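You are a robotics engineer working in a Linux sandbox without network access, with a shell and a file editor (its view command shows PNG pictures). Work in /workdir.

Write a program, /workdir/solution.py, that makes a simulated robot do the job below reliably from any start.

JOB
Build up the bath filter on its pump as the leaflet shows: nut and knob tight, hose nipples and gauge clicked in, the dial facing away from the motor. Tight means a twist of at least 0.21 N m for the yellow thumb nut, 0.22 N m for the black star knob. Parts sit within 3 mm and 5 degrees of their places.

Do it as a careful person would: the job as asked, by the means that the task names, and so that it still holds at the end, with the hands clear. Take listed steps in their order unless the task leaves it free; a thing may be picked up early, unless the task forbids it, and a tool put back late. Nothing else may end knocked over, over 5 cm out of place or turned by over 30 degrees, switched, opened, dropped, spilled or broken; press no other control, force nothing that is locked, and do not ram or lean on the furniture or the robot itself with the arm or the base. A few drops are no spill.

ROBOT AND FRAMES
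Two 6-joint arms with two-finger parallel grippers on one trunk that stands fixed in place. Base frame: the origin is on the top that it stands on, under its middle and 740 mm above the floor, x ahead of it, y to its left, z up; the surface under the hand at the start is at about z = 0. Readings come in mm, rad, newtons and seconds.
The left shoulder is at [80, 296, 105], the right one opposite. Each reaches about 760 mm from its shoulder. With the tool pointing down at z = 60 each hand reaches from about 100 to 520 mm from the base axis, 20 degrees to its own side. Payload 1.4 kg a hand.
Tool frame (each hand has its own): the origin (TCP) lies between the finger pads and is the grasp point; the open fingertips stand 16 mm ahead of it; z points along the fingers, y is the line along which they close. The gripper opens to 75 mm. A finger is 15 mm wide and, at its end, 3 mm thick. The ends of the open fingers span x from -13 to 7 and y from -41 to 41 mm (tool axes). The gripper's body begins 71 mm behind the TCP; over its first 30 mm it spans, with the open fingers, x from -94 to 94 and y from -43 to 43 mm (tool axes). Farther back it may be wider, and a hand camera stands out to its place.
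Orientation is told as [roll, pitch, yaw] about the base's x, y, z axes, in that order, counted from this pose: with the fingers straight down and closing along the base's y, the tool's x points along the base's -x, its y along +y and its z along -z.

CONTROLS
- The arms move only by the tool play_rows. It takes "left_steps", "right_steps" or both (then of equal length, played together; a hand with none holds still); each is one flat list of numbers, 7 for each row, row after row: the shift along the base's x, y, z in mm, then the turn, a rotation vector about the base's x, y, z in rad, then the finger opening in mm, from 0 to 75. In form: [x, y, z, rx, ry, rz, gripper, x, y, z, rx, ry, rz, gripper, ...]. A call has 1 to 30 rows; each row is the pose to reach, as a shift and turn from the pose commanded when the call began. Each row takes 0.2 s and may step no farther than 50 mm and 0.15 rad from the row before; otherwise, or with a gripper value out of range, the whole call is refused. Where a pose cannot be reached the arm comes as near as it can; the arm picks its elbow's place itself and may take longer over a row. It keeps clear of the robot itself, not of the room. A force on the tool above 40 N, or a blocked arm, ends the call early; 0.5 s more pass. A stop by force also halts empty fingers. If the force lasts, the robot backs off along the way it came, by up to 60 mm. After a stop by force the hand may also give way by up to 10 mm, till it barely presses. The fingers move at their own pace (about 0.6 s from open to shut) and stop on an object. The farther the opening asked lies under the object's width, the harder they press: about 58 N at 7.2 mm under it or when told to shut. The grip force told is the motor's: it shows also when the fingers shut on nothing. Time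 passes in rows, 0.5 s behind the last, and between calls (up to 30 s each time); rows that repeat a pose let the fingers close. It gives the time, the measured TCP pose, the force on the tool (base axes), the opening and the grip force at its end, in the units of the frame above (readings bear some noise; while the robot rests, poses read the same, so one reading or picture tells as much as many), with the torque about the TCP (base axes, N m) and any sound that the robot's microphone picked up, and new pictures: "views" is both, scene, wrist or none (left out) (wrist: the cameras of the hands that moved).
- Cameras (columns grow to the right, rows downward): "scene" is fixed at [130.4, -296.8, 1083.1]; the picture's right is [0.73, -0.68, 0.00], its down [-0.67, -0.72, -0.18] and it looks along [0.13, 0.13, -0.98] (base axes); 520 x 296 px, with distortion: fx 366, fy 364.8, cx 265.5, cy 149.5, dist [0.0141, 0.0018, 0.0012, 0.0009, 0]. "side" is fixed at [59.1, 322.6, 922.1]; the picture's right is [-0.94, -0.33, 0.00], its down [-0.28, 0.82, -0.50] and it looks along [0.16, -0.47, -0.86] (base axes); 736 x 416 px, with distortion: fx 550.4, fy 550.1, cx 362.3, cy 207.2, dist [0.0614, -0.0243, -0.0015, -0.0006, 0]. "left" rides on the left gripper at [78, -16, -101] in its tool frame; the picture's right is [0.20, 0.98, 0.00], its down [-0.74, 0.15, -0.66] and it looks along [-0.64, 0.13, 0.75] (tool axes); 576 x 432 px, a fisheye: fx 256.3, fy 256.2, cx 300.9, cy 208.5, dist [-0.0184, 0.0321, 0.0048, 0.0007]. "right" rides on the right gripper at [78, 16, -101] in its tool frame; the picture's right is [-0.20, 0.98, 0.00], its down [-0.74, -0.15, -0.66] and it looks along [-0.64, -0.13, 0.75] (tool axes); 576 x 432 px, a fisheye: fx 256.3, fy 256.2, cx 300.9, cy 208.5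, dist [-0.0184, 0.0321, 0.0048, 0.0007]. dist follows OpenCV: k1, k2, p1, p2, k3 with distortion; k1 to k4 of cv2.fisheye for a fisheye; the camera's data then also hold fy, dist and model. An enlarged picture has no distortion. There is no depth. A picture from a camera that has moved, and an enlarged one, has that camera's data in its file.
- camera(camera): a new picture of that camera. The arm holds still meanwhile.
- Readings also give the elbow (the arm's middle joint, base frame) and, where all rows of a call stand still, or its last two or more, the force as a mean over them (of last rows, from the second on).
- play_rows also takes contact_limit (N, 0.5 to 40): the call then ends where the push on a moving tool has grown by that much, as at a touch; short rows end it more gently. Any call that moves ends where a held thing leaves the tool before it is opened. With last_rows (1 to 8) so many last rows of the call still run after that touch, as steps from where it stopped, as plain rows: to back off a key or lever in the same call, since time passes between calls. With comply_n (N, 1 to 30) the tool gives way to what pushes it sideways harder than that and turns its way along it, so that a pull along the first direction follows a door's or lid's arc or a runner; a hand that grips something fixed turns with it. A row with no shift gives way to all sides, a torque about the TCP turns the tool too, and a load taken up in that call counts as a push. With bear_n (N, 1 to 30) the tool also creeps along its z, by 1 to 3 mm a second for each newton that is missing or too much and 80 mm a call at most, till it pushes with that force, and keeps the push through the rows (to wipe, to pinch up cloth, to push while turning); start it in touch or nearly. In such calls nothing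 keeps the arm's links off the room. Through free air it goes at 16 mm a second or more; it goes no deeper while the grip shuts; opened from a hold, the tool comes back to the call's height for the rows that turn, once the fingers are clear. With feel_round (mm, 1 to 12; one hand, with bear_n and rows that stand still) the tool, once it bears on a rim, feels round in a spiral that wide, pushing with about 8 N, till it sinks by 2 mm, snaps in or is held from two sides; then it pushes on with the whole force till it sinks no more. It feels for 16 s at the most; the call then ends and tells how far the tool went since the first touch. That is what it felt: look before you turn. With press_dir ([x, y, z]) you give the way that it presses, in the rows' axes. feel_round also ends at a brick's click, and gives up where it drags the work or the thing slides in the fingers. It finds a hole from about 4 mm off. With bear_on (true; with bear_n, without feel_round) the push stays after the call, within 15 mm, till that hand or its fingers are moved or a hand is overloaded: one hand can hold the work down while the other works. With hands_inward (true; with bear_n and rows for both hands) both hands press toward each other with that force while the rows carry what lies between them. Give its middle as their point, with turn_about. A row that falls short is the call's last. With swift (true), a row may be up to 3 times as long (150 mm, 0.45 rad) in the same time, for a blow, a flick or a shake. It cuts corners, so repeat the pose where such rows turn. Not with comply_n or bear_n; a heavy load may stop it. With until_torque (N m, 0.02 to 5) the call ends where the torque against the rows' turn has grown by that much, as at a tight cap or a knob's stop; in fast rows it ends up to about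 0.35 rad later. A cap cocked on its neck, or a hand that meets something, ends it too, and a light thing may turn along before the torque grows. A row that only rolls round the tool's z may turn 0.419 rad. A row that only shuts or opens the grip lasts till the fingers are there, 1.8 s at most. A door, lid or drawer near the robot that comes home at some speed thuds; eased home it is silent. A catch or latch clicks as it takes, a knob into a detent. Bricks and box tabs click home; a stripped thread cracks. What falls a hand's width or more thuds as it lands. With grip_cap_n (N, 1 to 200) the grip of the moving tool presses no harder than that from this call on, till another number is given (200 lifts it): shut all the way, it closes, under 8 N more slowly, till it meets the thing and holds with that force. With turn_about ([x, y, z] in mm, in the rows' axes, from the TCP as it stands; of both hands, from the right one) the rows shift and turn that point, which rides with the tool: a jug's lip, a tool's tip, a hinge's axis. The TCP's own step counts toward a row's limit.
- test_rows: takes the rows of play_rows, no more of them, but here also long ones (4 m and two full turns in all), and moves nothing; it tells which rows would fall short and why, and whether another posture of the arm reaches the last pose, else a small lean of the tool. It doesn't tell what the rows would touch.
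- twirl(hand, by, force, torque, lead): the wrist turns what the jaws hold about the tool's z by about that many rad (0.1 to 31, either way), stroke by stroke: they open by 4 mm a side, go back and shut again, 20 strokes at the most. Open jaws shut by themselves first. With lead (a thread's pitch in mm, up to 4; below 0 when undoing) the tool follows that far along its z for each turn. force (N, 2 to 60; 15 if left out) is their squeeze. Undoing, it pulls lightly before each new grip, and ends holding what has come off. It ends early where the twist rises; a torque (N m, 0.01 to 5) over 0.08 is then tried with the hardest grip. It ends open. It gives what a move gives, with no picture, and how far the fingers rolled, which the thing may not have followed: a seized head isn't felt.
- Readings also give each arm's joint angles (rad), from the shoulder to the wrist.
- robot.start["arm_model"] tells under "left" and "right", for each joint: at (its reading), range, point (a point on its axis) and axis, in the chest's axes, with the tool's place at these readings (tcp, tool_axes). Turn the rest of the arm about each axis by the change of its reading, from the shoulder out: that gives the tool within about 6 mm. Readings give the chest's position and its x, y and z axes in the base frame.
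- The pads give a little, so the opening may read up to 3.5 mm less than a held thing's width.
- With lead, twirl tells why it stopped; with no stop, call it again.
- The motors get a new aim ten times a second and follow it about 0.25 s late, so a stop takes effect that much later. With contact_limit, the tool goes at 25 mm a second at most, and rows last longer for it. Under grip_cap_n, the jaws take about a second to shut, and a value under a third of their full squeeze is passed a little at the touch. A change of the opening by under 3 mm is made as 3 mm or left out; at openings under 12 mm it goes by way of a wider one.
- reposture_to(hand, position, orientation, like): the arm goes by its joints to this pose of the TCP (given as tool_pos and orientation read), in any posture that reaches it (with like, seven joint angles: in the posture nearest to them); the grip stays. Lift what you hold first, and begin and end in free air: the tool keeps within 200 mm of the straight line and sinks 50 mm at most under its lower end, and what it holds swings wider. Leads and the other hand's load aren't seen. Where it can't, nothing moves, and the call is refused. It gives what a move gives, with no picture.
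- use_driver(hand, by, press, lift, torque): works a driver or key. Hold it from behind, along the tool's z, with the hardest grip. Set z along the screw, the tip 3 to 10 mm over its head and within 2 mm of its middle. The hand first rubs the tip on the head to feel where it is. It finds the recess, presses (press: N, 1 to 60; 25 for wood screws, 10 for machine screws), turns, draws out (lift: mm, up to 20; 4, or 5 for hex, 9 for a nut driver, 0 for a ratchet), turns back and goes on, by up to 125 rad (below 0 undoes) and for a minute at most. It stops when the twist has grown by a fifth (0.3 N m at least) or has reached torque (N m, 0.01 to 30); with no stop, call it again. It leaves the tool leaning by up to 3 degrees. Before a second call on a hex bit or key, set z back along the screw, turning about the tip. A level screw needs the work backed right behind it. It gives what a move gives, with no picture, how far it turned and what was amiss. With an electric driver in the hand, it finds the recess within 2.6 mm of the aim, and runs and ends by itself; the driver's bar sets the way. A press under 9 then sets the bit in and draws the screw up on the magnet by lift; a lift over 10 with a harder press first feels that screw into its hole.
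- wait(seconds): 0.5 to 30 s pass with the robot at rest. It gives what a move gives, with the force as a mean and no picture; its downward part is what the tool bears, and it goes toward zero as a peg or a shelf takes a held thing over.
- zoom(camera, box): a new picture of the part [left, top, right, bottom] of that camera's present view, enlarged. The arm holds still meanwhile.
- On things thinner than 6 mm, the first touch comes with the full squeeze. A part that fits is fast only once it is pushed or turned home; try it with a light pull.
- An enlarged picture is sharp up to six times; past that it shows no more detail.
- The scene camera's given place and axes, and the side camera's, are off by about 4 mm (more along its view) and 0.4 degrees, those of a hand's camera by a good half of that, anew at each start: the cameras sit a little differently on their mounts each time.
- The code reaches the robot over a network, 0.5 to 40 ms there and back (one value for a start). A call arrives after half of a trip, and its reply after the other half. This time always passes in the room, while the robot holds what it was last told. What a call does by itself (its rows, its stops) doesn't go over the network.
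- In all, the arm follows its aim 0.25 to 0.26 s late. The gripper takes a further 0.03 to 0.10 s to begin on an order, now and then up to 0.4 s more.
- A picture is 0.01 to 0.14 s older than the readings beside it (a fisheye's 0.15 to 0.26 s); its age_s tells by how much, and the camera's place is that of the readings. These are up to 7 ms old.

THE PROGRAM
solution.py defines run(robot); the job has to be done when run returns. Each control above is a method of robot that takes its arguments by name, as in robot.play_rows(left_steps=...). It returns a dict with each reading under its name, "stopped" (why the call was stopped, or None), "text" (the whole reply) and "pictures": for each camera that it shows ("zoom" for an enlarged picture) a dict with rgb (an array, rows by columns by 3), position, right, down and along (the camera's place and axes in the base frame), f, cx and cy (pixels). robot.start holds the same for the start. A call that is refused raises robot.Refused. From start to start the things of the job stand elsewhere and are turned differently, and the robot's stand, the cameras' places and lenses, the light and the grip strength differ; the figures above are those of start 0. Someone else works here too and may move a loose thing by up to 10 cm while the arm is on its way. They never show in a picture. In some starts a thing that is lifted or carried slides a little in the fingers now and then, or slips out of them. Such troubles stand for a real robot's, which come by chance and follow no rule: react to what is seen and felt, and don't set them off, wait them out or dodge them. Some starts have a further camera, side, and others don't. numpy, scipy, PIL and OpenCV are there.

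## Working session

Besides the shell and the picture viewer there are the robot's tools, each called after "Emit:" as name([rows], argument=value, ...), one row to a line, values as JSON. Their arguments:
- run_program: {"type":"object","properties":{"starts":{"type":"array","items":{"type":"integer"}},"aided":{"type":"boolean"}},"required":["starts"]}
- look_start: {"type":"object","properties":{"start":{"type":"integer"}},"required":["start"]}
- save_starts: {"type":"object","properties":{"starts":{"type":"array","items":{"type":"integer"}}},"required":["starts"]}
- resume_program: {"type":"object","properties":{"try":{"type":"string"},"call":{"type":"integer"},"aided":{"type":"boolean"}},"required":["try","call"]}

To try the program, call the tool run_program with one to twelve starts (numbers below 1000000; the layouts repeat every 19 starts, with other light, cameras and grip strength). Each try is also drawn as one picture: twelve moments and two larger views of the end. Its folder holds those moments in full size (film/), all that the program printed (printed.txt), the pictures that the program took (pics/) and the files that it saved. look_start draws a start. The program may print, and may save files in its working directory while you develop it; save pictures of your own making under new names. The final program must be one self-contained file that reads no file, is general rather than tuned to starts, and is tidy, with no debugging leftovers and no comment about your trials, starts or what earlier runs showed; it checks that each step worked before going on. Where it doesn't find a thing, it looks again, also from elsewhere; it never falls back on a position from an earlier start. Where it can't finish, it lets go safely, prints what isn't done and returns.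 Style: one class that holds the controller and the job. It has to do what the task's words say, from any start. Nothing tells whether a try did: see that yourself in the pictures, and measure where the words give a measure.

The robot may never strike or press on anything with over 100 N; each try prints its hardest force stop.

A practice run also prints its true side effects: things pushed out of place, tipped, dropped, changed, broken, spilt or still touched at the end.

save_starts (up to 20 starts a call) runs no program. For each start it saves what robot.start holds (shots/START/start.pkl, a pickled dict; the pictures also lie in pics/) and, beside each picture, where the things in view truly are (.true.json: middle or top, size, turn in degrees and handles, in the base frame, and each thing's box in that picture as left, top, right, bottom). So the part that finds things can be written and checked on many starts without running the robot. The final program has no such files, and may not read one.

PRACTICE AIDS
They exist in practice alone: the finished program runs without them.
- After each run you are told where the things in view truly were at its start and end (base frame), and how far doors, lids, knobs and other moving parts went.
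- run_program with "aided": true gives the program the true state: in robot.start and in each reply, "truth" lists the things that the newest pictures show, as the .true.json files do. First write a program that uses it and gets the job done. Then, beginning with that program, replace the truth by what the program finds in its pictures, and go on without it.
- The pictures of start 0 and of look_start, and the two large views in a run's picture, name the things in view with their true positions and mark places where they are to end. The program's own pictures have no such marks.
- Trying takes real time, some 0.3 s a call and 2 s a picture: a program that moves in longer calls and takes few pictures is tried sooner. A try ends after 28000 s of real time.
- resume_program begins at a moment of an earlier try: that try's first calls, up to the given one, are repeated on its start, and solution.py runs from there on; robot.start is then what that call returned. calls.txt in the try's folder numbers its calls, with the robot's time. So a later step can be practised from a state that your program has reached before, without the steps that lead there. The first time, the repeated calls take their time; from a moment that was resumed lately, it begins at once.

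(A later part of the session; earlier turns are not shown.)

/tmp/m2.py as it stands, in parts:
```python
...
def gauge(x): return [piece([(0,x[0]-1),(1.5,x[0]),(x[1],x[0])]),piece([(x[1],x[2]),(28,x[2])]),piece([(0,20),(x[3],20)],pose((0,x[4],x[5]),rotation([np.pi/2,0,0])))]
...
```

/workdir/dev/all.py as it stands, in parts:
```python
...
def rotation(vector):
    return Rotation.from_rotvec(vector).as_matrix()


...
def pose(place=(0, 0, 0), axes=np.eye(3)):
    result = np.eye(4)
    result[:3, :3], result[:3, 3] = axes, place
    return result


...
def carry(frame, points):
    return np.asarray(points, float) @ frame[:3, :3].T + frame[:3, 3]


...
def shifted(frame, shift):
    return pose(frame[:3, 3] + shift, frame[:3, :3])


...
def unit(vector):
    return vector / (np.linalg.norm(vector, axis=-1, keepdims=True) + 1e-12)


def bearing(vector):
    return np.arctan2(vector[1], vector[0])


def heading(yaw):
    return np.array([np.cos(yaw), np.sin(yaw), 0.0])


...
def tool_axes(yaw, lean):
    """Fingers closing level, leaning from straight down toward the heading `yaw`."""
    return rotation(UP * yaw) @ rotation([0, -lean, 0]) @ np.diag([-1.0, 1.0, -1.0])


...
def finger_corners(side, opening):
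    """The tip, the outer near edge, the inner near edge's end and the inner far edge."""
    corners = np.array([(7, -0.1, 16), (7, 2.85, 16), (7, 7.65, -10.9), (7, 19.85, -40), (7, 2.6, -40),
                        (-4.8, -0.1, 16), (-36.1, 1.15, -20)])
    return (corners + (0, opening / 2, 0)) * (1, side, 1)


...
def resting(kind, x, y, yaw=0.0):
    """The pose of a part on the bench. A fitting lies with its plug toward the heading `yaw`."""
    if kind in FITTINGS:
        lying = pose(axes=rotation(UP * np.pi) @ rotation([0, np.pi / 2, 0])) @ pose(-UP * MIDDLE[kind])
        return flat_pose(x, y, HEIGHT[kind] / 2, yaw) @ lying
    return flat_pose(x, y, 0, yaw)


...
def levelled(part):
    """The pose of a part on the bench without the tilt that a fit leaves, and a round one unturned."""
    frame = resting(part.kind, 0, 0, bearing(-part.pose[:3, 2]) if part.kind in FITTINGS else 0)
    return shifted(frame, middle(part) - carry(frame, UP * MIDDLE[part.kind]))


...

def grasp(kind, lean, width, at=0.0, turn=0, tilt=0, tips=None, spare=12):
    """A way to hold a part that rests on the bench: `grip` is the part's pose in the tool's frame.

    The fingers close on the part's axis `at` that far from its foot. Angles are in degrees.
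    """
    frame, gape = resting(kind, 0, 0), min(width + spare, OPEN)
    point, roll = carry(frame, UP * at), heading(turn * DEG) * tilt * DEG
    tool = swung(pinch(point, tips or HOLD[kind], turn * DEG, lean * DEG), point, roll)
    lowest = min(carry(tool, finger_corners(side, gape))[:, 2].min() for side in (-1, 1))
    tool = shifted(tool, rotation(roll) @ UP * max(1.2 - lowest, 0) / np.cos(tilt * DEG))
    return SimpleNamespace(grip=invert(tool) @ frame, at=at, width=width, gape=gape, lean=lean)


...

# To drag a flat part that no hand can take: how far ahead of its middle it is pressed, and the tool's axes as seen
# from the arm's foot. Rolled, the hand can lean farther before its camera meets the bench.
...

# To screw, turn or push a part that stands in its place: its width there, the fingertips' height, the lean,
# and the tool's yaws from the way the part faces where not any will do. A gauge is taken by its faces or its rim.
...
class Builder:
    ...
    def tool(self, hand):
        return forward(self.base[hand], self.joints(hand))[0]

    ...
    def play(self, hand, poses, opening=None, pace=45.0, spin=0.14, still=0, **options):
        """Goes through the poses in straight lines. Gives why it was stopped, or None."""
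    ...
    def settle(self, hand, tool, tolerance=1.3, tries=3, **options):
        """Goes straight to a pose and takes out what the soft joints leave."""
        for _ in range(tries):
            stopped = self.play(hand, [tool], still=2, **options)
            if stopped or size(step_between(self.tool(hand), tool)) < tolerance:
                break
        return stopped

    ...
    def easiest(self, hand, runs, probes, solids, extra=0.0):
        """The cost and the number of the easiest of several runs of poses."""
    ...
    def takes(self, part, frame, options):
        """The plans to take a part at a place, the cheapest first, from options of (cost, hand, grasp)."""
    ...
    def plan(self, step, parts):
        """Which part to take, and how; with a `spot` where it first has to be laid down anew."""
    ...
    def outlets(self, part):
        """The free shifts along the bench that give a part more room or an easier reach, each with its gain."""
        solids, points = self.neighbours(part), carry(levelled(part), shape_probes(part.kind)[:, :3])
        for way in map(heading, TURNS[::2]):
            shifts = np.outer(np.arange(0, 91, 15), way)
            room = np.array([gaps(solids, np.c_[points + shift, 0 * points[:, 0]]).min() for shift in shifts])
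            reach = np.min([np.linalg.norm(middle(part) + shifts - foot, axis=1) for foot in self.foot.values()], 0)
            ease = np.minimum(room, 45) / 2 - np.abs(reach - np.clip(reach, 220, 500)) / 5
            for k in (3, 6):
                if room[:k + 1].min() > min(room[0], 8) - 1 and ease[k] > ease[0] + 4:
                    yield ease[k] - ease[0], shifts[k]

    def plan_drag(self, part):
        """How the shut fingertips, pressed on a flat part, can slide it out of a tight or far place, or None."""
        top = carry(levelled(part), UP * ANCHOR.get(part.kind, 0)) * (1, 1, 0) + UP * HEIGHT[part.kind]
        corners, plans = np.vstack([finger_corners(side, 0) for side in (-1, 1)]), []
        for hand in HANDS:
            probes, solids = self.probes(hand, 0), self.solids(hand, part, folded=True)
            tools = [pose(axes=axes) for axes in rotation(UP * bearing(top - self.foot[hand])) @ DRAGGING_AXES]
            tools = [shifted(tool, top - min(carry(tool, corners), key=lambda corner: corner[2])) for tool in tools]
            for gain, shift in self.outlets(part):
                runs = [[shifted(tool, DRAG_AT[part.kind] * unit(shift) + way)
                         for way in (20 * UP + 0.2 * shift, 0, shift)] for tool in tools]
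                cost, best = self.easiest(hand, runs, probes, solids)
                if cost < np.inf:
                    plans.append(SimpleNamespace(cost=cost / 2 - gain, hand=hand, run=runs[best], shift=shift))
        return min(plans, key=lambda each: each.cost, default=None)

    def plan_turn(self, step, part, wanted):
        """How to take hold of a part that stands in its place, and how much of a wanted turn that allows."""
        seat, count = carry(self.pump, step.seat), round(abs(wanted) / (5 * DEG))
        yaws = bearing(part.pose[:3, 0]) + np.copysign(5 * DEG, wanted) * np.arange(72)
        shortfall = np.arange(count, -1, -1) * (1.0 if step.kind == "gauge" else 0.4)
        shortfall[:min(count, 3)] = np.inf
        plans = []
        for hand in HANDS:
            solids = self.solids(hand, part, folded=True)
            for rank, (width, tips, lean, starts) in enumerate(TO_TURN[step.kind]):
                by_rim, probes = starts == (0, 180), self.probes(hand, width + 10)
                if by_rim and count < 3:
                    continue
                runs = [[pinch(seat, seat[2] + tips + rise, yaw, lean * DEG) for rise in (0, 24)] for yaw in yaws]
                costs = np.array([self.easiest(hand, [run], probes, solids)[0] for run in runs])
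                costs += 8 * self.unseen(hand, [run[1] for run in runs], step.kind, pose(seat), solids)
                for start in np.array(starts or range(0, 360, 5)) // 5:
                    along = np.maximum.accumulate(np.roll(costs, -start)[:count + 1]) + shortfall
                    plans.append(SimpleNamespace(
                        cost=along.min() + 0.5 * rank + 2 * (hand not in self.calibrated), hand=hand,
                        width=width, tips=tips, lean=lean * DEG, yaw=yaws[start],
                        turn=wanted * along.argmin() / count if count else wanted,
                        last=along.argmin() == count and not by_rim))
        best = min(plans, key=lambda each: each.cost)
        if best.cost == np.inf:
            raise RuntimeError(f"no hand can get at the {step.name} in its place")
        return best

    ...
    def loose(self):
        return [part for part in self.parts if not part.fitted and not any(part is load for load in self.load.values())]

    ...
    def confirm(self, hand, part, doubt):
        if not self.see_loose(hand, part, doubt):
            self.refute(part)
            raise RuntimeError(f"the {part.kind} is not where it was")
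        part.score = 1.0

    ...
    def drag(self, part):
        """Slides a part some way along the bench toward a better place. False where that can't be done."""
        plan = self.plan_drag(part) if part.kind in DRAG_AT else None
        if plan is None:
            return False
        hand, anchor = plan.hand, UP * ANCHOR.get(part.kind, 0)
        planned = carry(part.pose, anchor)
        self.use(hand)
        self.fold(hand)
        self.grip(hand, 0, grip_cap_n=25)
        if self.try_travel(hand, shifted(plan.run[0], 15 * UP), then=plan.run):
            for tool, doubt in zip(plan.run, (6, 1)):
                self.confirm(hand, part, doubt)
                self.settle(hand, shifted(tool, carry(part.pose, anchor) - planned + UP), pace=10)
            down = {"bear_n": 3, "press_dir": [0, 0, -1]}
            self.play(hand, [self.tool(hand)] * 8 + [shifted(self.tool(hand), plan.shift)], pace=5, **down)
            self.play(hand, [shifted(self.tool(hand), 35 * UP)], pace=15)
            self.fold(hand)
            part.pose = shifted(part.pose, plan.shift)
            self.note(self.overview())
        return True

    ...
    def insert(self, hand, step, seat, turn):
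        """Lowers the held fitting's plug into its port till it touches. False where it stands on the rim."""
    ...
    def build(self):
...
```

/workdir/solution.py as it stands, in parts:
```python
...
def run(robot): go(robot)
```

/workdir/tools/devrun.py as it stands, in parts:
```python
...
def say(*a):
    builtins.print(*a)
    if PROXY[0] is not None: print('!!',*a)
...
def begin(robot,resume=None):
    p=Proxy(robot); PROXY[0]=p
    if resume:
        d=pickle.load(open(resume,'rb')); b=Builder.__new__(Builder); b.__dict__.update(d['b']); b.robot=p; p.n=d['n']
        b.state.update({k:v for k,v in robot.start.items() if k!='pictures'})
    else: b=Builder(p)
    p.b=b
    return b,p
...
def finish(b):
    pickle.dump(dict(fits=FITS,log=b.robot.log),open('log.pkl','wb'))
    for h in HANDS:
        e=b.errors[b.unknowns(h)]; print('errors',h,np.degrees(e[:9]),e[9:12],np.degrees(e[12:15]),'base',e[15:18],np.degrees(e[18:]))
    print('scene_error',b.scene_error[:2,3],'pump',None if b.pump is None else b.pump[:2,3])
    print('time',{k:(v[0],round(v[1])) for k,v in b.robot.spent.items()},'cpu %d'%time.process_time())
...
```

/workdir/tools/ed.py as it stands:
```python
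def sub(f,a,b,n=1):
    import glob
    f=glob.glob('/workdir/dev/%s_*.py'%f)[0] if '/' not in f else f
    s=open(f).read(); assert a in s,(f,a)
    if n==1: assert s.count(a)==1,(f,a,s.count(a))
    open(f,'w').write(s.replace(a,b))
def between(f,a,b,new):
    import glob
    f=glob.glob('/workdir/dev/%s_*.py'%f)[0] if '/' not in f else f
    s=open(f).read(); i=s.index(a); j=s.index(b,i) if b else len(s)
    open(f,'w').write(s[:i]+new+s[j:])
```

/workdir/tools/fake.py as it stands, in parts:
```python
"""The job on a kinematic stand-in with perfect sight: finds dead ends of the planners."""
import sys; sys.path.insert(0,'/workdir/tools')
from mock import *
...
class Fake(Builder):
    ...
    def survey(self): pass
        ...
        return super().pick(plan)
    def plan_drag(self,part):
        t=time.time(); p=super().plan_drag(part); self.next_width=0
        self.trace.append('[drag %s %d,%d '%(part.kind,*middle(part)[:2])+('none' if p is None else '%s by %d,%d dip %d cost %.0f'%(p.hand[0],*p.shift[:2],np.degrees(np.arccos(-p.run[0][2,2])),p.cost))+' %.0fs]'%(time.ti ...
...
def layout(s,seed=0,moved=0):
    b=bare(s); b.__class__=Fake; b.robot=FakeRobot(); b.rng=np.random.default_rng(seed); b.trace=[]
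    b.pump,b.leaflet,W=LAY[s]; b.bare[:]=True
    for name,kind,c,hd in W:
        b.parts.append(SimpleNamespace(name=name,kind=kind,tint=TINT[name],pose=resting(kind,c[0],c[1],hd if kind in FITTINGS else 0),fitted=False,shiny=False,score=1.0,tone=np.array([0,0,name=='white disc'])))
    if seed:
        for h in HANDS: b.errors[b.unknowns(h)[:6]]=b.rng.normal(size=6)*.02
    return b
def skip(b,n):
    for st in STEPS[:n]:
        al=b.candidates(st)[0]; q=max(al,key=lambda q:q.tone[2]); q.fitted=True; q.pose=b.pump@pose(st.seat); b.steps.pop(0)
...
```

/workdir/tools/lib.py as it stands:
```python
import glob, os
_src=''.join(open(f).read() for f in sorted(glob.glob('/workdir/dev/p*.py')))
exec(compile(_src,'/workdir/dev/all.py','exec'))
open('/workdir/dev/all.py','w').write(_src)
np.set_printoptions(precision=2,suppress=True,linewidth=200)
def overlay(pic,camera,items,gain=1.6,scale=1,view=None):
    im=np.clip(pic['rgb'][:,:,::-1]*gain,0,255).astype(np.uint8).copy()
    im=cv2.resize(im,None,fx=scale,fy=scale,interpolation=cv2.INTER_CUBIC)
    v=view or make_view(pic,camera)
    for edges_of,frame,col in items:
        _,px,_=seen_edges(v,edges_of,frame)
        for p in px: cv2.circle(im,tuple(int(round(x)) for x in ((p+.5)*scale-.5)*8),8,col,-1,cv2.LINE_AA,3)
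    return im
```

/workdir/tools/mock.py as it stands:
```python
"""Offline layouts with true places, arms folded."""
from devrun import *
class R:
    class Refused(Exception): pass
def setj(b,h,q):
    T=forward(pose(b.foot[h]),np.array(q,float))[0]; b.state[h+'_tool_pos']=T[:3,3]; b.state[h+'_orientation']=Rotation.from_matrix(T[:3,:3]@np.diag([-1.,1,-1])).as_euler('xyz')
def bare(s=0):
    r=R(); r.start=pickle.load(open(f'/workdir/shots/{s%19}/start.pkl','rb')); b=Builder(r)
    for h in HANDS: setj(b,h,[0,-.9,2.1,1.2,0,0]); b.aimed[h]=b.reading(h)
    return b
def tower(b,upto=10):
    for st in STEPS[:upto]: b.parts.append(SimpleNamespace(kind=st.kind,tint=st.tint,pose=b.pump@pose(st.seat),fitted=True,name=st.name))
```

```bash
cd /workdir; export OMP_NUM_THREADS=1 OPENBLAS_NUM_THREADS=1; cat > /tmp/e.py <<'E'
import sys; sys.path.insert(0,'/workdir/tools')
from ed import *
between('p6','    def plan_drag','    def plan_turn','''    def plan_drag(self, part):
        """How the shut fingertips can slide a flat part out of a tight or far place, or None.

        They either press on its top, or reach over it and rake it by its far edge.
        """
        top = carry(levelled(part), UP * ANCHOR.get(part.kind, 0)) * (1, 1, 0) + UP * HEIGHT[part.kind]
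        (ahead, behind), plans = DRAG_AT[part.kind], []
        for hand in HANDS:
            probes, solids = self.probes(hand, 0), self.solids(hand, part, folded=True)
            for gain, shift in self.outlets(part):
                for rakes, point, yaw, choice in ((False, top + ahead * unit(shift), top - self.foot[hand], PRESSING),
                                                  (True, top - behind * unit(shift) - 5 * UP, -shift, RAKING)):
                    runs = [[touching(point + way, axes) for way in (22 * UP + 15 * unit(shift), 0, shift)]
                            for axes in rotation(UP * bearing(yaw)) @ choice]
                    cost, best = self.easiest(hand, runs, probes, solids)
                    if cost < np.inf:
                        plans.append(SimpleNamespace(cost=cost / 2 - gain, hand=hand, run=runs[best], shift=shift,
                                                     rakes=rakes))
        return min(plans, key=lambda each: each.cost, default=None)

''')
between('p4','# To drag a flat part','# To screw, turn','''# To drag a flat part that no hand can take: how far ahead of its middle it is pressed or how far behind it raked,
# and the tool's axes for each. Only the pads drag by friction; rolled, the hand can lean farther out.

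DRAG_AT = {"disc": (14, 31), "nut": (10, 24), "lid": (18, 38), "gauge": (3, 29)}
PRESSING = np.array([tool_axes(turn * DEG, lean * DEG) for turn in (0, -12, 12, -45, 45, -90, 90)
                     for lean in (-15, 0, 15, 30, 45)])
RAKING = np.array([tool_axes(turn * DEG, lean * DEG) @ rotation(UP * roll * DEG) for turn in (0, -10, 10)
                   for lean in (55, 60, 65) for roll in (-90, -60, -45, 45, 60, 90)])

''')
sub('p4','''def grasp(kind, lean''','''def touching(point, axes):
    """The tool's pose with the lowest corner of its shut fingers at a point."""
    corners = np.vstack([finger_corners(side, 0) for side in (-1, 1)]) @ axes.T
    return pose(point - corners[corners[:, 2].argmin()], axes)


def grasp(kind, lean''')
sub('p8','''            down = {"bear_n": 3, "press_dir": [0, 0, -1]}
            self.play(hand, [self.tool(hand)] * 8 + [shifted(self.tool(hand), plan.shift)], pace=5, **down)
''','''            if plan.rakes:
                self.play(hand, [shifted(plan.run[2], carry(part.pose, anchor) - planned)], pace=5)
            else:
                self.play(hand, [self.tool(hand)] * 8 + [shifted(self.tool(hand), plan.shift)], pace=5,
                          bear_n=3, press_dir=[0, 0, -1])
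''')
sub('p8','''            for tool, doubt in zip(plan.run, (6, 1)):
                self.confirm(hand, part, doubt)
                self.settle(hand, shifted(tool, carry(part.pose, anchor) - planned + UP), pace=10)
''','''            for tool, doubt in zip(plan.run, (6, 1)):
                self.confirm(hand, part, doubt)
                self.settle(hand, shifted(tool, carry(part.pose, anchor) - planned + UP), 2, 2, pace=10)
''')
E
python /tmp/e.py; cd tools; python fake.py 10 0 7;  python fake.py 10 1 7; python fake.py 10 2 7
```

```text
7 [drag gauge 768,232 l by -42,-15 dip 65 cost -6 2s] [drag gauge 725,217 l by -34,-28 dip 45 cost 1 0s] l45*:10 l30:4 (l20/20 20:14) l32:2 (l11/0 0:2) l15*:10 r40:3 (l11/30 0:2) | t=255 calls 117 cpu 35
7 [drag gauge 768,232 l by -42,-15 dip 65 cost -6 2s] [drag gauge 725,215 l by -34,-28 dip 45 cost 1 1s] l45*:10 l30:4 (l20/20 20:14) l32:2 (l11/30 0:3) l15*:10 r40:3 (l11/30 0:2) | t=258 calls 117 cpu 45
7 [drag gauge 768,232 l by -42,-15 dip 65 cost -6 2s] [drag gauge 724,217 none 0s] <<gauge: the gauge cannot be taken up>> [drag gauge 724,217 none 0s] <<gauge: the gauge cannot be taken up>> [drag gauge 724,217 none 0s] <<gauge: the gauge cannot be taken up>> [drag gauge 724,217 none 0s] <<gauge: the gauge cannot be taken up>> [drag gauge 724,217 none 0s] <<gauge: the gauge cannot be taken up>> [drag gauge 724,217 none 0s] <<gauge: the gauge cannot be taken up>> <<Not done: gauge, blue nipple, red nipple (the gauge cannot be taken up)>> | t=30 calls 11 cpu 23
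```

```bash
cd /workdir/tools; export OMP_NUM_THREADS=1 OPENBLAS_NUM_THREADS=1; cat > t_far4.py <<'E'
from fake import *
b=layout(7); skip(b,10); h='left'
part=[p for p in b.loose() if p.kind=='gauge'][0]
print=builtins.print
base=TO_FREE['gauge']+TO_CARRY['gauge']
more=[grasp('gauge',lean,40,DIAL,turn+m,0,tips,8) for lean,tips in((45,10),(48,10),(52,12)) for turn in(0,180) for m in range(-80,81,10)]
for name,ways in(('base',base),('more',more)):
  for hd in (-60,):
    print(name,hd)
    for y in (245,225,205,185,165):
        row=[]
        for x in (660,680,700,720,740):
            part.pose=resting('gauge',*(np.array([x,y,0])+heading(hd*DEG)*12.9)[:2],hd*DEG)
            pl=b.takes(part,levelled(part),[(0,h,w) for w in ways])
            row.append('%5.0f/%d'%(pl[0].cost,pl[0].way.lean) if pl else '    -   ')
        print(y,*row)
E
python t_far4.py
```

```text
base -60
245     -        -        -        -        -   
225     -        -        -        -        -   
205    30/38     2/45     5/45     -        -   
185     1/45     1/45     6/45     -        -   
165     0/45     1/45    11/45     -        -   
more -60
245     -       42/52     -        4/52     -   
225     -       31/48     3/48     3/52    14/52
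205     1/45     2/45     1/48     2/52     -   
185     1/45     1/45     1/48     3/52     -   
165     0/45     0/48     2/52     4/52     -   
```

```bash
cd /workdir; export OMP_NUM_THREADS=1 OPENBLAS_NUM_THREADS=1; cat > /tmp/e.py <<'E'
import sys; sys.path.insert(0,'/workdir/tools')
from ed import *
between('p4','TO_FREE["nipple"] =','# To drag a flat','''TO_FREE["nipple"] = [grasp("nipple", lean, width, at, turn, tilt, spare=8)
                     for width, at, turn, low, high in ((19, 22.4, 0, -30, 45), (19, 22.4, 180, -30, 45),
                                                        (11, 44, 0, 10, 45), (11, 44, 180, -30, 20),
                                                        (10, 6, 0, -30, 10), (10, 6, 180, 30, 45))
                     for lean in ALL_LEANS if low <= lean <= high
                     for tilt in ((0, -12, 12) if width > 15 else (0, -15, 15, -28, 28))]
TO_FREE["gauge"] = [grasp("gauge", lean, 40, DIAL, turn + more, 0, 10, 8) for lean in ALL_LEANS + (50,)
                    for turn in (0, 180) for more in (0, -18, 18, -35, 35, -50, 50)]
TO_FREE["gauge"] += [grasp("gauge", lean, 10, 9, turn, tilt, spare=9)
                     for turn, low, high in ((0, -30, 30), (180, 10, 45))
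                     for lean in ALL_LEANS if low <= lean <= high for tilt in (0, -20, 20)]
for fitting, length in (("nipple", 54), ("gauge", DIAL + 20)):
    TO_FREE[fitting] += [grasp(fitting, lean, length, length / 2, turn + more, 0, 6, 9)
                         for lean in (-20, 0, 20, 38, 45, 49) for turn in (90, 270) for more in (0, -8, 8)]

''')
E
python /tmp/e.py; cd tools; sed -i 's/for name,ways in((.base.,base),(.more.,more))/for name,ways in(("base",base),)/; s/for hd in (-60,)/for hd in (-60,-45,-30,-75)/' t_far4.py; python t_far4.py;  python fake.py 10 2 7
```

```text
base -60
245     -        -       36/49     -        -   
225     -       42/45     -        -        -   
205    30/38     2/45     2/50     5/50     -   
185     1/45     1/45     1/50     5/50     -   
165     0/45     1/45     1/50     8/50     -   
base -45
245     -        -        -        4/50     -   
225     -        -        7/45     4/50     -   
205     2/45     2/45     1/50     5/50     -   
185     1/45     1/45     1/50     5/50     -   
165     0/45     1/45     1/50     8/50     -   
base -30
245     -        -        -        4/50     -   
225     -       31/45     6/50     4/50     -   
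205     2/45     2/45     1/50     6/50     -   
185     1/45     1/45     1/50     5/50     -   
165     0/45     1/45     1/50     8/50     -   
base -75
245     -        -       30/49     9/49     -   
225     -       41/45     2/49    14/49     -   
205     3/45     5/45     6/49     -        -   
185     4/45    29/45     -        -        -   
165     1/45     1/50     2/50     -        -   
7 [drag gauge 768,232 l by -42,-15 dip 65 cost -6 2s] [drag gauge 724,217 none 0s] <<gauge: the gauge cannot be taken up>> [drag gauge 724,217 none 0s] <<gauge: the gauge cannot be taken up>> [drag gauge 724,217 none 0s] <<gauge: the gauge cannot be taken up>> [drag gauge 724,217 none 0s] <<gauge: the gauge cannot be taken up>> [drag gauge 724,217 none 0s] <<gauge: the gauge cannot be taken up>> [drag gauge 724,217 none 0s] <<gauge: the gauge cannot be taken up>> <<Not done: gauge, blue nipple, red nipple (the gauge cannot be taken up)>> | t=30 calls 11 cpu 26
```

```bash
cd /workdir; export OMP_NUM_THREADS=1 OPENBLAS_NUM_THREADS=1; cat > /tmp/e.py <<'E'
import sys; sys.path.insert(0,'/workdir/tools')
from ed import *
sub('p4','''for turn in (0, -12, 12, -45, 45, -90, 90)
                     for lean in (-15, 0, 15, 30, 45)])''','''for turn in (0, -12, 12, -25, 25, -45, 45, -90, 90)
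                     for lean in (-15, 0, 15, 30, 45, 52)])''')
sub('p4','''for turn in (0, -10, 10)
                   for lean in (55, 60, 65)''','''for turn in (0, -10, 10, -20, 20)
                   for lean in (50, 55, 60, 65)''')
E
python /tmp/e.py; cd tools; for s in 0 1 2 3 4 5; do python fake.py 10 $s 7; done
```

```text
7 [drag gauge 768,232 l by -42,-15 dip 65 cost -6 4s] [drag gauge 725,217 l by -34,-28 dip 52 cost -3 1s] l45*:10 l30:4 (l20/20 20:14) l32:2 (l11/0 0:2) l15*:10 r40:3 (l11/30 0:2) | t=255 calls 117 cpu 47
7 [drag gauge 768,232 l by -42,-15 dip 65 cost -6 4s] [drag gauge 725,215 l by -34,-28 dip 52 cost -4 1s] l45*:10 l30:4 (l20/20 20:14) l32:2 (l11/30 0:3) l15*:10 r40:3 (l11/30 0:2) | t=257 calls 117 cpu 43
7 [drag gauge 768,232 l by -42,-15 dip 65 cost -6 4s] [drag gauge 724,217 none 1s] <<gauge: the gauge cannot be taken up>> [drag gauge 724,217 none 1s] <<gauge: the gauge cannot be taken up>> [drag gauge 724,217 none 1s] <<gauge: the gauge cannot be taken up>> [drag gauge 724,217 none 1s] <<gauge: the gauge cannot be taken up>> [drag gauge 724,217 none 1s] <<gauge: the gauge cannot be taken up>> [drag gauge 724,217 none 1s] <<gauge: the gauge cannot be taken up>> <<Not done: gauge, blue nipple, red nipple (the gauge cannot be taken up)>> | t=30 calls 11 cpu 33
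7 [drag gauge 768,232 l by -42,-15 dip 65 cost -6 3s] [drag gauge 724,215 l by -34,-28 dip 52 cost -3 1s] l45*:10 l30:4 (l20/20 20:14) l32:2 (l11/0 0:2) l15*:10 r40:3 (l11/30 0:2) | t=255 calls 117 cpu 33
7 [drag gauge 768,232 l by -42,-15 dip 65 cost -6 2s] [drag gauge 726,214 l by -34,-28 dip 52 cost -4 1s] l45*:9 l30:4 (l20/20 20:14) l32:2 (l11/0 0:2) l15*:10 r40:3 (l11/30 0:2) | t=253 calls 116 cpu 35
7 [drag gauge 768,232 l by -42,-15 dip 65 cost -6 3s] [drag gauge 728,216 l by -34,-28 dip 51 cost -5 1s] l45*:10 l30:4 (l20/20 20:14) l32:2 (l11/0 0:2) l15*:10 r40:3 (l11/30 0:2) | t=254 calls 116 cpu 42
```

```bash
cd /workdir/tools; export OMP_NUM_THREADS=1 OPENBLAS_NUM_THREADS=1; cat > /tmp/a.py <<'E'
import sys; sys.path.insert(0,'/workdir/tools')
from fake import *
b=layout(7,2); skip(b,10); h='left'
part=[p for p in b.loose() if p.kind=='gauge'][0]
print=builtins.print
part.pose=resting('gauge',724,217,-60*DEG)
print([(round(c,1),round(np.degrees(bearing(w))),round(np.linalg.norm(w))) for c,w in b.outlets(part)])
print(b.plan_drag(part))
part.pose=shifted(part.pose,(0,0,-1.5))
print([(round(c,1),round(np.degrees(bearing(w))),round(np.linalg.norm(w))) for c,w in b.outlets(part)])
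print(b.plan_drag(part))
print(b.errors[:6])
E
python /tmp/a.py
```

```text
[(np.float64(4.2), 100, 90), (np.float64(4.5), 120, 45)]
None
[(np.float64(4.2), 100, 90), (np.float64(4.5), 120, 45)]
None
[ 0.   -0.01 -0.01 -0.05  0.04  0.02]
```

```bash
cd /workdir; export OMP_NUM_THREADS=1 OPENBLAS_NUM_THREADS=1; cat > /tmp/e.py <<'E'
import sys; sys.path.insert(0,'/workdir/tools')
from ed import *
sub('p6','''ease = np.minimum(room, 45) / 2 - np.abs(reach - np.clip(reach, 220, 500)) / 5''','''ease = np.minimum(room, 45) / 2 - np.abs(reach - np.clip(reach, 220, 500)) / 3''')
sub('p6','ease[k] > ease[0] + 4','ease[k] > ease[0] + 2')
E
python /tmp/e.py; cd tools; python /tmp/a.py | cut -c1-600; for s in 0 2 6 7; do python fake.py 10 $s 7; done; cat > exp5.py <<'E'
"""Only the gauge."""
from devrun import *
def go(robot):
    import traceback
    b,p=begin(robot)
    try:
        b.survey(); b.steps=b.steps[10:11]; b.survey=lambda:None; b.build()
    except Exception: say(traceback.format_exc()[-900:])
    b.__dict__.pop('survey',None); finish(b)
E
cat > ../solution.py <<'E'
import sys; sys.path.insert(0,'/workdir/tools')
from exp5 import go
def run(robot): go(robot)
E
python -c "import exp5"
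```

```text
[(np.float64(3.9), 100, 45), (np.float64(6.9), 100, 90), (np.float64(8.0), 120, 45), (np.float64(6.4), 120, 90), (np.float64(6.1), 140, 45), (np.float64(4.8), 160, 45), (np.float64(4.2), 180, 45), (np.float64(5.2), -160, 45), (np.float64(8.1), -160, 90), (np.float64(7.5), -140, 45), (np.float64(5.1), -140, 90)]
namespace(cost=np.float64(-6.835673477962221), hand='left', run=[array([[ -0.61,  -0.1 ,   0.78, 695.51],
       [ -0.06,   0.99,   0.08, 215.67],
       [ -0.79,   0.  ,  -0.62,  57.37],
       [  0.  ,   0.  ,   0.  ,   1.  ]]), array([[ -0.61,  -0.1 ,   0.78, 707.01],
       [ -0.06,   0.99,   0.08, 225.31],
       [ -0.79,   0.  ,  -0.62,  35.37],
       [  0.  ,   0.  ,   0.  ,   1.  ]]), array([[ -0.61,  -0.1 ,   0.78, 672.53],
       [ -0.06,   0.99,   0.08, 196.38],
       [ -0.79,   0.  ,  -0.62,  35.37],
       [  0.  ,   0.  ,   0.  ,   1.  ]])], shift=array([-34.47, -28.93,   0.  ]), rakes=False)
[(np.float64(3.9), 100, 45), (np.float64(6.9), 100, 90), (np.float64(8.0), 120, 45), (np.float64(6.6), 120, 90), (np.float64(6.1), 140, 45), (np.float64(4.8), 160, 45), (np.float64(4.2), 180, 45), (np.float64(5.1), -160, 45), (np.float64(7.7), -160, 90), (np.float64(7.4), -140, 45), (np.float64(5.1), -140, 90)]
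namespace(cost=np.float64(-6.716297670514557), hand='left', run=[array([[ -0.61,  -0.1 ,   0.78, 695.51],
       [ -0.06,   0.99,   0.08, 215.67],
       [ -0.79,   0.  ,  -0.62,  57.37],
       [  0.  ,   0.  ,   0.  ,   1.  ]]), array([[ -0.61,  -0.1 ,   0.78, 707.01],
       [ -0.06,   0.99,   0.08, 225.31],
       [ -0.79,   0.  ,  -0.62,  35.37],
       [  0.  ,   0.  ,   0.  ,   1.  ]]), array([[ -0.61,  -0.1 ,   0.78, 672.53],
       [ -0.06,   0.99,   0.08, 196.38],
       [ -0.79,   0.  ,  -0.62,  35.37],
       [  0.  ,   0.  ,   0.  ,   1.  ]])], shift=array([-34.47, -28.93,   0.  ]), rakes=False)
[ 0.   -0.01 -0.01 -0.05  0.04  0.02]
7 [drag gauge 768,232 l by -42,-15 dip 65 cost -11 5s] [drag gauge 725,217 l by -34,-28 dip 52 cost -7 3s] l45*:10 l30:4 (l20/20 20:14) l32:2 (l11/0 0:2) l15*:10 r40:3 (l11/30 0:2) | t=255 calls 117 cpu 46
7 [drag gauge 768,232 l by -42,-15 dip 65 cost -11 5s] [drag gauge 724,217 l by -34,-28 dip 52 cost -7 3s] l45*:10 l30:4 (l20/20 20:14) l32:2 (l11/30 0:3) l15*:10 r40:3 (l11/30 0:2) | t=255 calls 117 cpu 48
7 [drag gauge 768,232 l by -42,-15 dip 65 cost -11 4s] [drag gauge 726,215 l by -34,-28 dip 52 cost -8 5s] l45*:10 l30:4 (l20/20 20:14) l32:2 (l11/0 0:2) l15*:10 r40:3 (l11/30 0:2) | t=255 calls 117 cpu 44
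7 [drag gauge 768,232 l by -42,-15 dip 65 cost -11 3s] [drag gauge 724,216 l by -34,-28 dip 52 cost -7 3s] l45*:10 l30:4 (l20/20 20:14) l32:2 (l11/30 0:3) l15*:10 r40:3 (l11/30 0:2) | t=256 calls 117 cpu 39
```

Emit:
run_program(starts=[7,26,45,64])

```text
start 7: the program ran to its end; ended at 1476 s after 866 calls; force stops 0; side effects: none; picture: runs/031_start7/film.png
truly, at the start (base frame, mm): blue filter grid middle [207.0, -108.0, 4.0], turned -51.0 degrees; white filter disc middle [-101.0, 144.0, 4.0], turned -6.0 degrees; blue filter grid middle [261.0, 143.0, 4.0], turned 122.0 degrees; black carbon disc middle [133.0, 138.0, 4.0], turned -75.0 degrees; blue filter grid middle [117.0, -78.0, 4.0], turned 72.0 degrees; steel press plate middle [27.0, 105.0, 4.0], turned -58.0 degrees; clear filter sleeve middle [383.0, -50.0, 40.0], turned -133.0 degrees; grey filter lid middle [626.0, -117.0, 7.0], turned 152.0 degrees; yellow thumb nut middle [223.0, -30.0, 7.0], turned 99.0 degrees; black star knob middle [395.0, 127.0, 15.0], turned 12.0 degrees; red hose nipple middle [474.0, 151.0, 9.0], turned 46.0 degrees; blue hose nipple middle [558.0, 117.0, 9.0], turned -145.0 degrees; pressure gauge middle [768.0, 232.0, 10.0], turned -152.0 degrees; filter leaflet middle [423.0, 340.0, 133.0], turned -4.0 degrees; fittings holder middle [705.0, 28.0, 12.0], turned 0.0 degrees
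truly, at the end (base frame, mm): blue filter grid middle [207.0, -108.0, 4.0], turned -51.0 degrees; white filter disc middle [-101.0, 144.0, 4.0], turned -6.0 degrees; blue filter grid middle [261.0, 143.0, 4.0], turned 122.0 degrees; black carbon disc middle [133.0, 138.0, 4.0], turned -75.0 degrees; blue filter grid middle [117.0, -78.0, 4.0], turned 72.0 degrees; steel press plate middle [27.0, 105.0, 4.0], turned -58.0 degrees; clear filter sleeve middle [383.0, -50.0, 40.0], turned -133.0 degrees; grey filter lid middle [626.0, -117.0, 7.0], turned 152.0 degrees; yellow thumb nut middle [223.0, -30.0, 7.0], turned 99.0 degrees; black star knob middle [395.0, 127.0, 15.0], turned 12.0 degrees; red hose nipple middle [474.0, 151.0, 9.0], turned 46.0 degrees; blue hose nipple middle [558.0, 117.0, 9.0], turned -145.0 degrees; pressure gauge middle [412.0, 33.0, 68.0], turned 0.0 degrees; filter leaflet middle [423.0, 340.0, 133.0], turned -4.0 degrees
gauge: the gauge cannot be taken up
gauge: the gauge cannot be taken up
gauge: the gauge cannot be taken up
gauge: the gauge cannot be taken up

start 26: the program ran to its end; ended at 1913 s after 1337 calls; force stops 0; side effects: none; picture: runs/031_start26/film.png
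truly, at the start (base frame, mm): blue filter grid middle [207.0, -108.0, 4.0], turned -51.0 degrees; white filter disc middle [-101.0, 144.0, 4.0], turned -6.0 degrees; blue filter grid middle [261.0, 143.0, 4.0], turned 122.0 degrees; black carbon disc middle [133.0, 138.0, 4.0], turned -75.0 degrees; blue filter grid middle [117.0, -78.0, 4.0], turned 72.0 degrees; steel press plate middle [27.0, 105.0, 4.0], turned -58.0 degrees; clear filter sleeve middle [383.0, -50.0, 40.0], turned -133.0 degrees; grey filter lid middle [626.0, -117.0, 7.0], turned 152.0 degrees; yellow thumb nut middle [223.0, -30.0, 7.0], turned 99.0 degrees; black star knob middle [395.0, 127.0, 15.0], turned 12.0 degrees; red hose nipple middle [474.0, 151.0, 9.0], turned 46.0 degrees; blue hose nipple middle [558.0, 117.0, 9.0], turned -145.0 degrees; pressure gauge middle [768.0, 232.0, 10.0], turned -152.0 degrees; filter leaflet middle [423.0, 339.0, 133.0], turned -4.0 degrees; fittings holder middle [705.0, 28.0, 12.0], turned 0.0 degrees
truly, at the end (base frame, mm): blue filter grid middle [207.0, -108.0, 4.0], turned -51.0 degrees; white filter disc middle [-101.0, 144.0, 4.0], turned -6.0 degrees; blue filter grid middle [261.0, 143.0, 4.0], turned 122.0 degrees; black carbon disc middle [133.0, 138.0, 4.0], turned -75.0 degrees; blue filter grid middle [117.0, -78.0, 4.0], turned 72.0 degrees; steel press plate middle [27.0, 105.0, 4.0], turned -58.0 degrees; clear filter sleeve middle [383.0, -50.0, 40.0], turned -133.0 degrees; grey filter lid middle [626.0, -117.0, 7.0], turned 152.0 degrees; yellow thumb nut middle [223.0, -30.0, 7.0], turned 99.0 degrees; black star knob middle [395.0, 127.0, 15.0], turned 12.0 degrees; red hose nipple middle [474.0, 151.0, 9.0], turned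 46.0 degrees; blue hose nipple middle [519.0, 83.0, 9.0], turned 43.0 degrees; pressure gauge middle [726.0, 233.0, 10.0], turned -145.0 degrees; filter leaflet middle [423.0, 339.0, 133.0], turned -4.0 degrees
gauge: a pose is out of reach
gauge: the gauge cannot be taken up
gauge: the gauge cannot be taken up
gauge: the gauge cannot be taken up
gauge: the gauge cannot be taken up
gauge: the gauge cannot be taken up
Not done: gauge (the gauge cannot be taken up)

start 45: the program ran to its end; ended at 245 s after 167 calls; force stops 0; side effects: none; picture: runs/031_start45/film.png
truly, at the start (base frame, mm): blue filter grid middle [207.0, -108.0, 4.0], turned -51.0 degrees; white filter disc middle [-101.0, 144.0, 4.0], turned -6.0 degrees; blue filter grid middle [261.0, 143.0, 4.0], turned 122.0 degrees; black carbon disc middle [133.0, 138.0, 4.0], turned -75.0 degrees; blue filter grid middle [117.0, -78.0, 4.0], turned 72.0 degrees; steel press plate middle [27.0, 105.0, 4.0], turned -58.0 degrees; clear filter sleeve middle [383.0, -50.0, 40.0], turned -133.0 degrees; grey filter lid middle [626.0, -117.0, 7.0], turned 152.0 degrees; yellow thumb nut middle [223.0, -30.0, 7.0], turned 99.0 degrees; black star knob middle [395.0, 127.0, 15.0], turned 12.0 degrees; red hose nipple middle [474.0, 151.0, 9.0], turned 46.0 degrees; blue hose nipple middle [558.0, 117.0, 9.0], turned -145.0 degrees; pressure gauge middle [768.0, 232.0, 10.0], turned -152.0 degrees; filter leaflet middle [423.0, 340.0, 133.0], turned -4.0 degrees; fittings holder middle [705.0, 28.0, 12.0], turned 0.0 degrees
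truly, at the end (base frame, mm): blue filter grid middle [207.0, -108.0, 4.0], turned -51.0 degrees; white filter disc middle [-101.0, 144.0, 4.0], turned -6.0 degrees; blue filter grid middle [261.0, 143.0, 4.0], turned 122.0 degrees; black carbon disc middle [133.0, 138.0, 4.0], turned -75.0 degrees; blue filter grid middle [117.0, -78.0, 4.0], turned 72.0 degrees; steel press plate middle [27.0, 105.0, 4.0], turned -58.0 degrees; clear filter sleeve middle [383.0, -50.0, 40.0], turned -133.0 degrees; grey filter lid middle [626.0, -117.0, 7.0], turned 152.0 degrees; yellow thumb nut middle [223.0, -30.0, 7.0], turned 99.0 degrees; black star knob middle [395.0, 127.0, 15.0], turned 12.0 degrees; red hose nipple middle [474.0, 151.0, 9.0], turned 46.0 degrees; blue hose nipple middle [558.0, 117.0, 9.0], turned -145.0 degrees; pressure gauge middle [412.0, 33.0, 68.0], turned -1.0 degrees; filter leaflet middle [398.0, 330.0, 133.0], turned -7.0 degrees
gauge: a pose is out of reach

start 64: the program ran to its end; ended at 2095 s after 1317 calls; force stops 0; side effects: none; picture: runs/031_start64/film.png
truly, at the start (base frame, mm): blue filter grid middle [207.0, -108.0, 4.0], turned -51.0 degrees; white filter disc middle [-101.0, 144.0, 4.0], turned -6.0 degrees; blue filter grid middle [261.0, 143.0, 4.0], turned 122.0 degrees; black carbon disc middle [133.0, 138.0, 4.0], turned -75.0 degrees; blue filter grid middle [117.0, -78.0, 4.0], turned 72.0 degrees; steel press plate middle [27.0, 105.0, 4.0], turned -58.0 degrees; clear filter sleeve middle [383.0, -50.0, 40.0], turned -133.0 degrees; grey filter lid middle [626.0, -117.0, 7.0], turned 152.0 degrees; yellow thumb nut middle [223.0, -30.0, 7.0], turned 99.0 degrees; black star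 knob middle [395.0, 127.0, 15.0], turned 12.0 degrees; red hose nipple middle [474.0, 151.0, 9.0], turned 46.0 degrees; blue hose nipple middle [558.0, 117.0, 9.0], turned -145.0 degrees; pressure gauge middle [768.0, 232.0, 10.0], turned -152.0 degrees; filter leaflet middle [423.0, 340.0, 133.0], turned -4.0 degrees; fittings holder middle [705.0, 28.0, 12.0], turned 0.0 degrees
truly, at the end (base frame, mm): blue filter grid middle [207.0, -108.0, 4.0], turned -51.0 degrees; white filter disc middle [-101.0, 144.0, 4.0], turned -6.0 degrees; blue filter grid middle [261.0, 143.0, 4.0], turned 122.0 degrees; black carbon disc middle [133.0, 138.0, 4.0], turned -75.0 degrees; blue filter grid middle [117.0, -78.0, 4.0], turned 72.0 degrees; steel press plate middle [27.0, 105.0, 4.0], turned -58.0 degrees; clear filter sleeve middle [383.0, -50.0, 40.0], turned -133.0 degrees; grey filter lid middle [626.0, -117.0, 7.0], turned 152.0 degrees; yellow thumb nut middle [223.0, -30.0, 7.0], turned 99.0 degrees; black star knob middle [395.0, 127.0, 15.0], turned 12.0 degrees; red hose nipple middle [474.0, 151.0, 9.0], turned 46.0 degrees; blue hose nipple middle [558.0, 117.0, 9.0], turned -145.0 degrees; pressure gauge middle [730.0, 217.0, 10.0], turned -148.0 degrees; filter leaflet middle [423.0, 340.0, 133.0], turned -4.0 degrees
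gauge: the gauge cannot be taken up
gauge: the gauge cannot be taken up
gauge: the gauge cannot be taken up
gauge: the gauge cannot be taken up
gauge: the gauge cannot be taken up
gauge: the gauge cannot be taken up
Not done: gauge (the gauge cannot be taken up)
```

```bash
cd /workdir; for s in 45 26; do echo == $s; grep -v "^pump" runs/031_start$s/v.txt | sed -e 's/^parts.*\(dark gauge[^|]*\).*/     \1/' | cut -c1-190 | head -48; done
```

```text
== 45
     dark gauge 772,243 1.09 h-59 
     dark gauge 772,243 1.09 h-59 
== checkpoint 24 t=24.9 gauge
PLAN none gauge
   [27] fit0 see_fingers  step [ 0.69 -0.07 -0.23] [ 0.1  -0.11  0.13] sup 0.92 n 123 sur 0.7
   [28] fit1 see_pump  step [ 7.96 -3.11  2.02] [ 1.84 -2.64 -2.21] sup 0.97 n 254 sur 2.4
   [31] fit2 see_pump  step [ 0.81  0.82 -1.01] [-0.1  -0.11  0.03] sup 0.97 n 256 sur 1.1
   [34] fit3 see_pump  step [0.46 0.01 2.59] [-0.02 -0.03 -0.1 ] sup 0.97 n 235 sur 2.5
   [41] fit4 see_loose gauge step [-4.16  2.76 -2.65] [ 0.99 -0.03 -0.42] sup 0.72 n 206 sur 1.5
   [44] fit5 see_loose gauge step [-0.78 -2.61  0.18] [0.05 0.22 0.06] sup 0.68 n 204 sur 0.7
     dark gauge 710,189 1.09 h-59 
  [59] t=92 drag -> True
PLAN gauge [710.58 189.02] left lean 50 cost 19.6 via [670. 180.] (3.2s)
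  [59] t=92 overlook -> False
   [62] fit6 see_loose gauge step [-0.04 -4.58 -0.32] [ 0.11 -0.16  1.19] sup 0.81 n 160 sur 0.6
   [66] fit7 see_loose gauge step [-0.32 -0.01  0.15] [0.11 0.   0.17] sup 0.82 n 159 sur 0.6
  [71] t=120 pick -> True
!! gauge: a pose is out of reach
     dark gauge 671,181 1.01 h-10 
  [87] t=132 recover -> None
PLAN gauge [671.13 181.74] left lean 38 cost 3.1  (0.2s)
  [91] t=147 overlook -> True
   [92] fit8 see_loose gauge step [ 0.03 -3.71 -0.29] [ 0.17 -0.15 -1.46] sup 0.78 n 142 sur 0.7
   [96] fit9 see_loose gauge step [-0.06  1.47 -0.36] [0.01 0.1  0.17] sup 0.90 n 135 sur 0.9
   [101] fit10 see_loose gauge step [0.36 0.93 0.92] [-0.   -0.03  0.18] sup 0.93 n 124 sur 1.2
  [107] t=164 pick -> True
   [110] fit11 see_pump  step [-3.26 -3.19  2.48] [-0.26  0.27 -0.  ] sup 0.97 n 164 sur 2.9
   [111] fit12 see_load gauge step [-1.14  0.65  1.88] [-0.02 -0.18 -0.39] sup 0.87 n 76 sur 3.6
   [114] fit13 see_pump  step [-1.17 -1.61  0.91] [-0.01 -0.   -0.08] sup 0.93 n 162 sur 2.3
   [115] fit14 see_load gauge step [-1.16  0.31  1.7 ] [ 0.17 -0.19 -0.1 ] sup 0.90 n 76 sur 3.2
   [117] fit15 see_pump  step [-0.68 -0.79  0.19] [ 0.01 -0.01 -0.1 ] sup 0.95 n 161 sur 1.4
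   [118] fit16 see_load gauge step [-1.25  0.37  1.77] [ 0.18 -0.2  -0.12] sup 0.88 n 76 sur 3.4
  [118] t=175 aim -> 2.79
  [121] t=180 insert -> False
   [125] fit17 see_pump  step [0.51 0.97 0.39] [-0.05 -0.01  0.22] sup 0.92 n 165 sur 2.0
   [126] fit18 see_load gauge step [-1.32  0.38  1.75] [ 0.17 -0.31 -0.13] sup 0.90 n 76 sur 3.4
   [129] fit19 see_pump  step [ 0.73  0.58 -0.14] [-0.01  0.    0.12] sup 0.91 n 160 sur 1.4
   [130] fit20 see_load gauge step [-1.33  0.34  1.75] [ 0.23 -0.32 -0.1 ] sup 0.87 n 76 sur 3.5
  [130] t=185 aim -> 2.79
  [133] t=190 insert -> True
   [136] fit21 see_pump  step [-0.45 -0.08  0.31] [-0.03  0.03 -0.07] sup 0.97 n 170 sur 0.9
   [137] fit22 see_standing gauge step [-0.23 -0.43 -2.26] [-0.15  0.01  0.04] sup 0.79 n 108 sur 1.7
   [137] fit23 see_standing gauge step [-0.22 -0.42 -4.64] [-0.15  0.02  0.06] sup 0.77 n 108 sur 3.2
   [137] fit24 see_standing gauge step [-0.21 -0.41 -8.04] [-0.16  0.02  0.07] sup 0.76 n 108 sur 5.4
  [137] t=192 see_standing -> -0.76
  [137] t=192 plan_turn -> left lean 30 turn 20 cost 6.9
   [142] fit25 see_pump  step [ 0.45  0.42 -1.39] [ 0.06 -0.08  0.02] sup 0.95 n 225 sur 1.8
   [143] fit26 see_standing gauge step [ 0.29 -1.24  0.75] [-0.18 -0.98  0.4 ] sup 0.81 n 124 sur 2.4
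== 26
     dark gauge 757,238 1.07 h-59 
     dark gauge 757,238 1.07 h-59 
== checkpoint 30 t=25.8 gauge
PLAN none gauge
   [34] fit0 see_fingers  step [ 1.01  0.39 -0.61] [ 0.14  0.11 -0.11] sup 0.94 n 122 sur 0.8
   [35] fit1 see_pump  step [22.49 -0.96  2.98] [ 1.72 -2.57 -1.36] sup 0.98 n 254 sur 2.3
   [38] fit2 see_pump  step [-0.14  0.3  -2.04] [ 0.11 -0.1  -0.22] sup 0.97 n 257 sur 1.6
   [41] fit3 see_pump  step [-0.91 -0.39  1.29] [-0.02  0.1  -0.1 ] sup 0.98 n 237 sur 1.7
   [47] fit4 see_loose gauge step [-0.02 -0.99  1.5 ] [ 0.7  -0.09 -1.1 ] sup 0.74 n 204 sur 1.3
   [49] fit5 see_loose gauge step [-0.58 -1.5   0.73] [ 0.01  0.18 -0.26] sup 0.66 n 208 sur 0.8
!! gauge: a pose is out of reach
     dark gauge 761,233 1.05 h-59 
  [65] t=81 recover -> None
PLAN none gauge
   [69] fit6 see_loose gauge step [ 1.16 -5.79  0.42] [-0.04 -0.03 -1.21] sup 0.64 n 192 sur 0.7
   [71] fit7 see_loose gauge step [-0.43 -0.33 -0.1 ] [-0.01  0.03 -0.49] sup 0.74 n 203 sur 0.4
     dark gauge 721,236 1.07 h-59 
  [89] t=120 drag -> True
PLAN none gauge
   [93] fit8 see_loose gauge step [ 0.57 -4.46 -0.41] [ 0.04 -0.04 -0.93] sup 0.75 n 175 sur 0.6
   [96] fit9 see_loose gauge step [-0.21 -0.16  0.4 ] [ 0.13 -0.06 -0.34] sup 0.79 n 172 sur 0.8
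     dark gauge 721,236 1.06 h-59 
  [114] t=158 drag -> True
PLAN none gauge
   [118] fit10 see_loose gauge step [ 1.15 -4.39  0.31] [ 0.   -0.12 -0.81] sup 0.75 n 174 sur 0.6
   [120] fit11 see_loose gauge step [-1.1  -0.62 -1.02] [ 0.07  0.09 -0.52] sup 0.79 n 172 sur 1.6
     dark gauge 721,236 1.08 h-59 
  [138] t=198 drag -> True
PLAN none gauge
   [142] fit12 see_loose gauge step [ 0.59 -4.95 -0.79] [ 0.03 -0.01 -0.67] sup 0.74 n 174 sur 1.1
   [144] fit13 see_loose gauge step [-0.12 -0.08  0.16] [ 0.08  0.03 -0.16] sup 0.78 n 172 sur 0.6
     dark gauge 721,236 1.08 h-59 
  [161] t=243 drag -> True
PLAN none gauge
   [165] fit14 see_loose gauge step [ 0.7  -4.9  -0.49] [ 0.03 -0.08 -0.59] sup 0.72 n 174 sur 0.8
   [168] fit15 see_loose gauge step [-0.13 -0.15  0.41] [ 0.11 -0.04 -0.23] sup 0.82 n 172 sur 0.8
     dark gauge 721,236 1.07 h-59 
  [185] t=285 drag -> True
PLAN none gauge
   [189] fit16 see_loose gauge step [ 0.8  -4.84 -0.52] [ 0.02 -0.05 -0.62] sup 0.74 n 174 sur 0.8
   [192] fit17 see_loose gauge step [-0.04 -0.19  0.26] [ 0.07  0.03 -0.11] sup 0.81 n 172 sur 0.6
     dark gauge 721,236 1.08 h-59 
  [210] t=324 drag -> True
PLAN none gauge
   [215] fit18 see_loose gauge step [ 0.52 -5.1  -0.3 ] [-0.05 -0.   -0.5 ] sup 0.74 n 174 sur 0.7
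   [217] fit19 see_loose gauge step [-0.11  0.17 -0.22] [ 0.13 -0.06 -0.19] sup 0.80 n 172 sur 0.6
     dark gauge 721,236 1.08 h-59 
  [235] t=363 drag -> True
```

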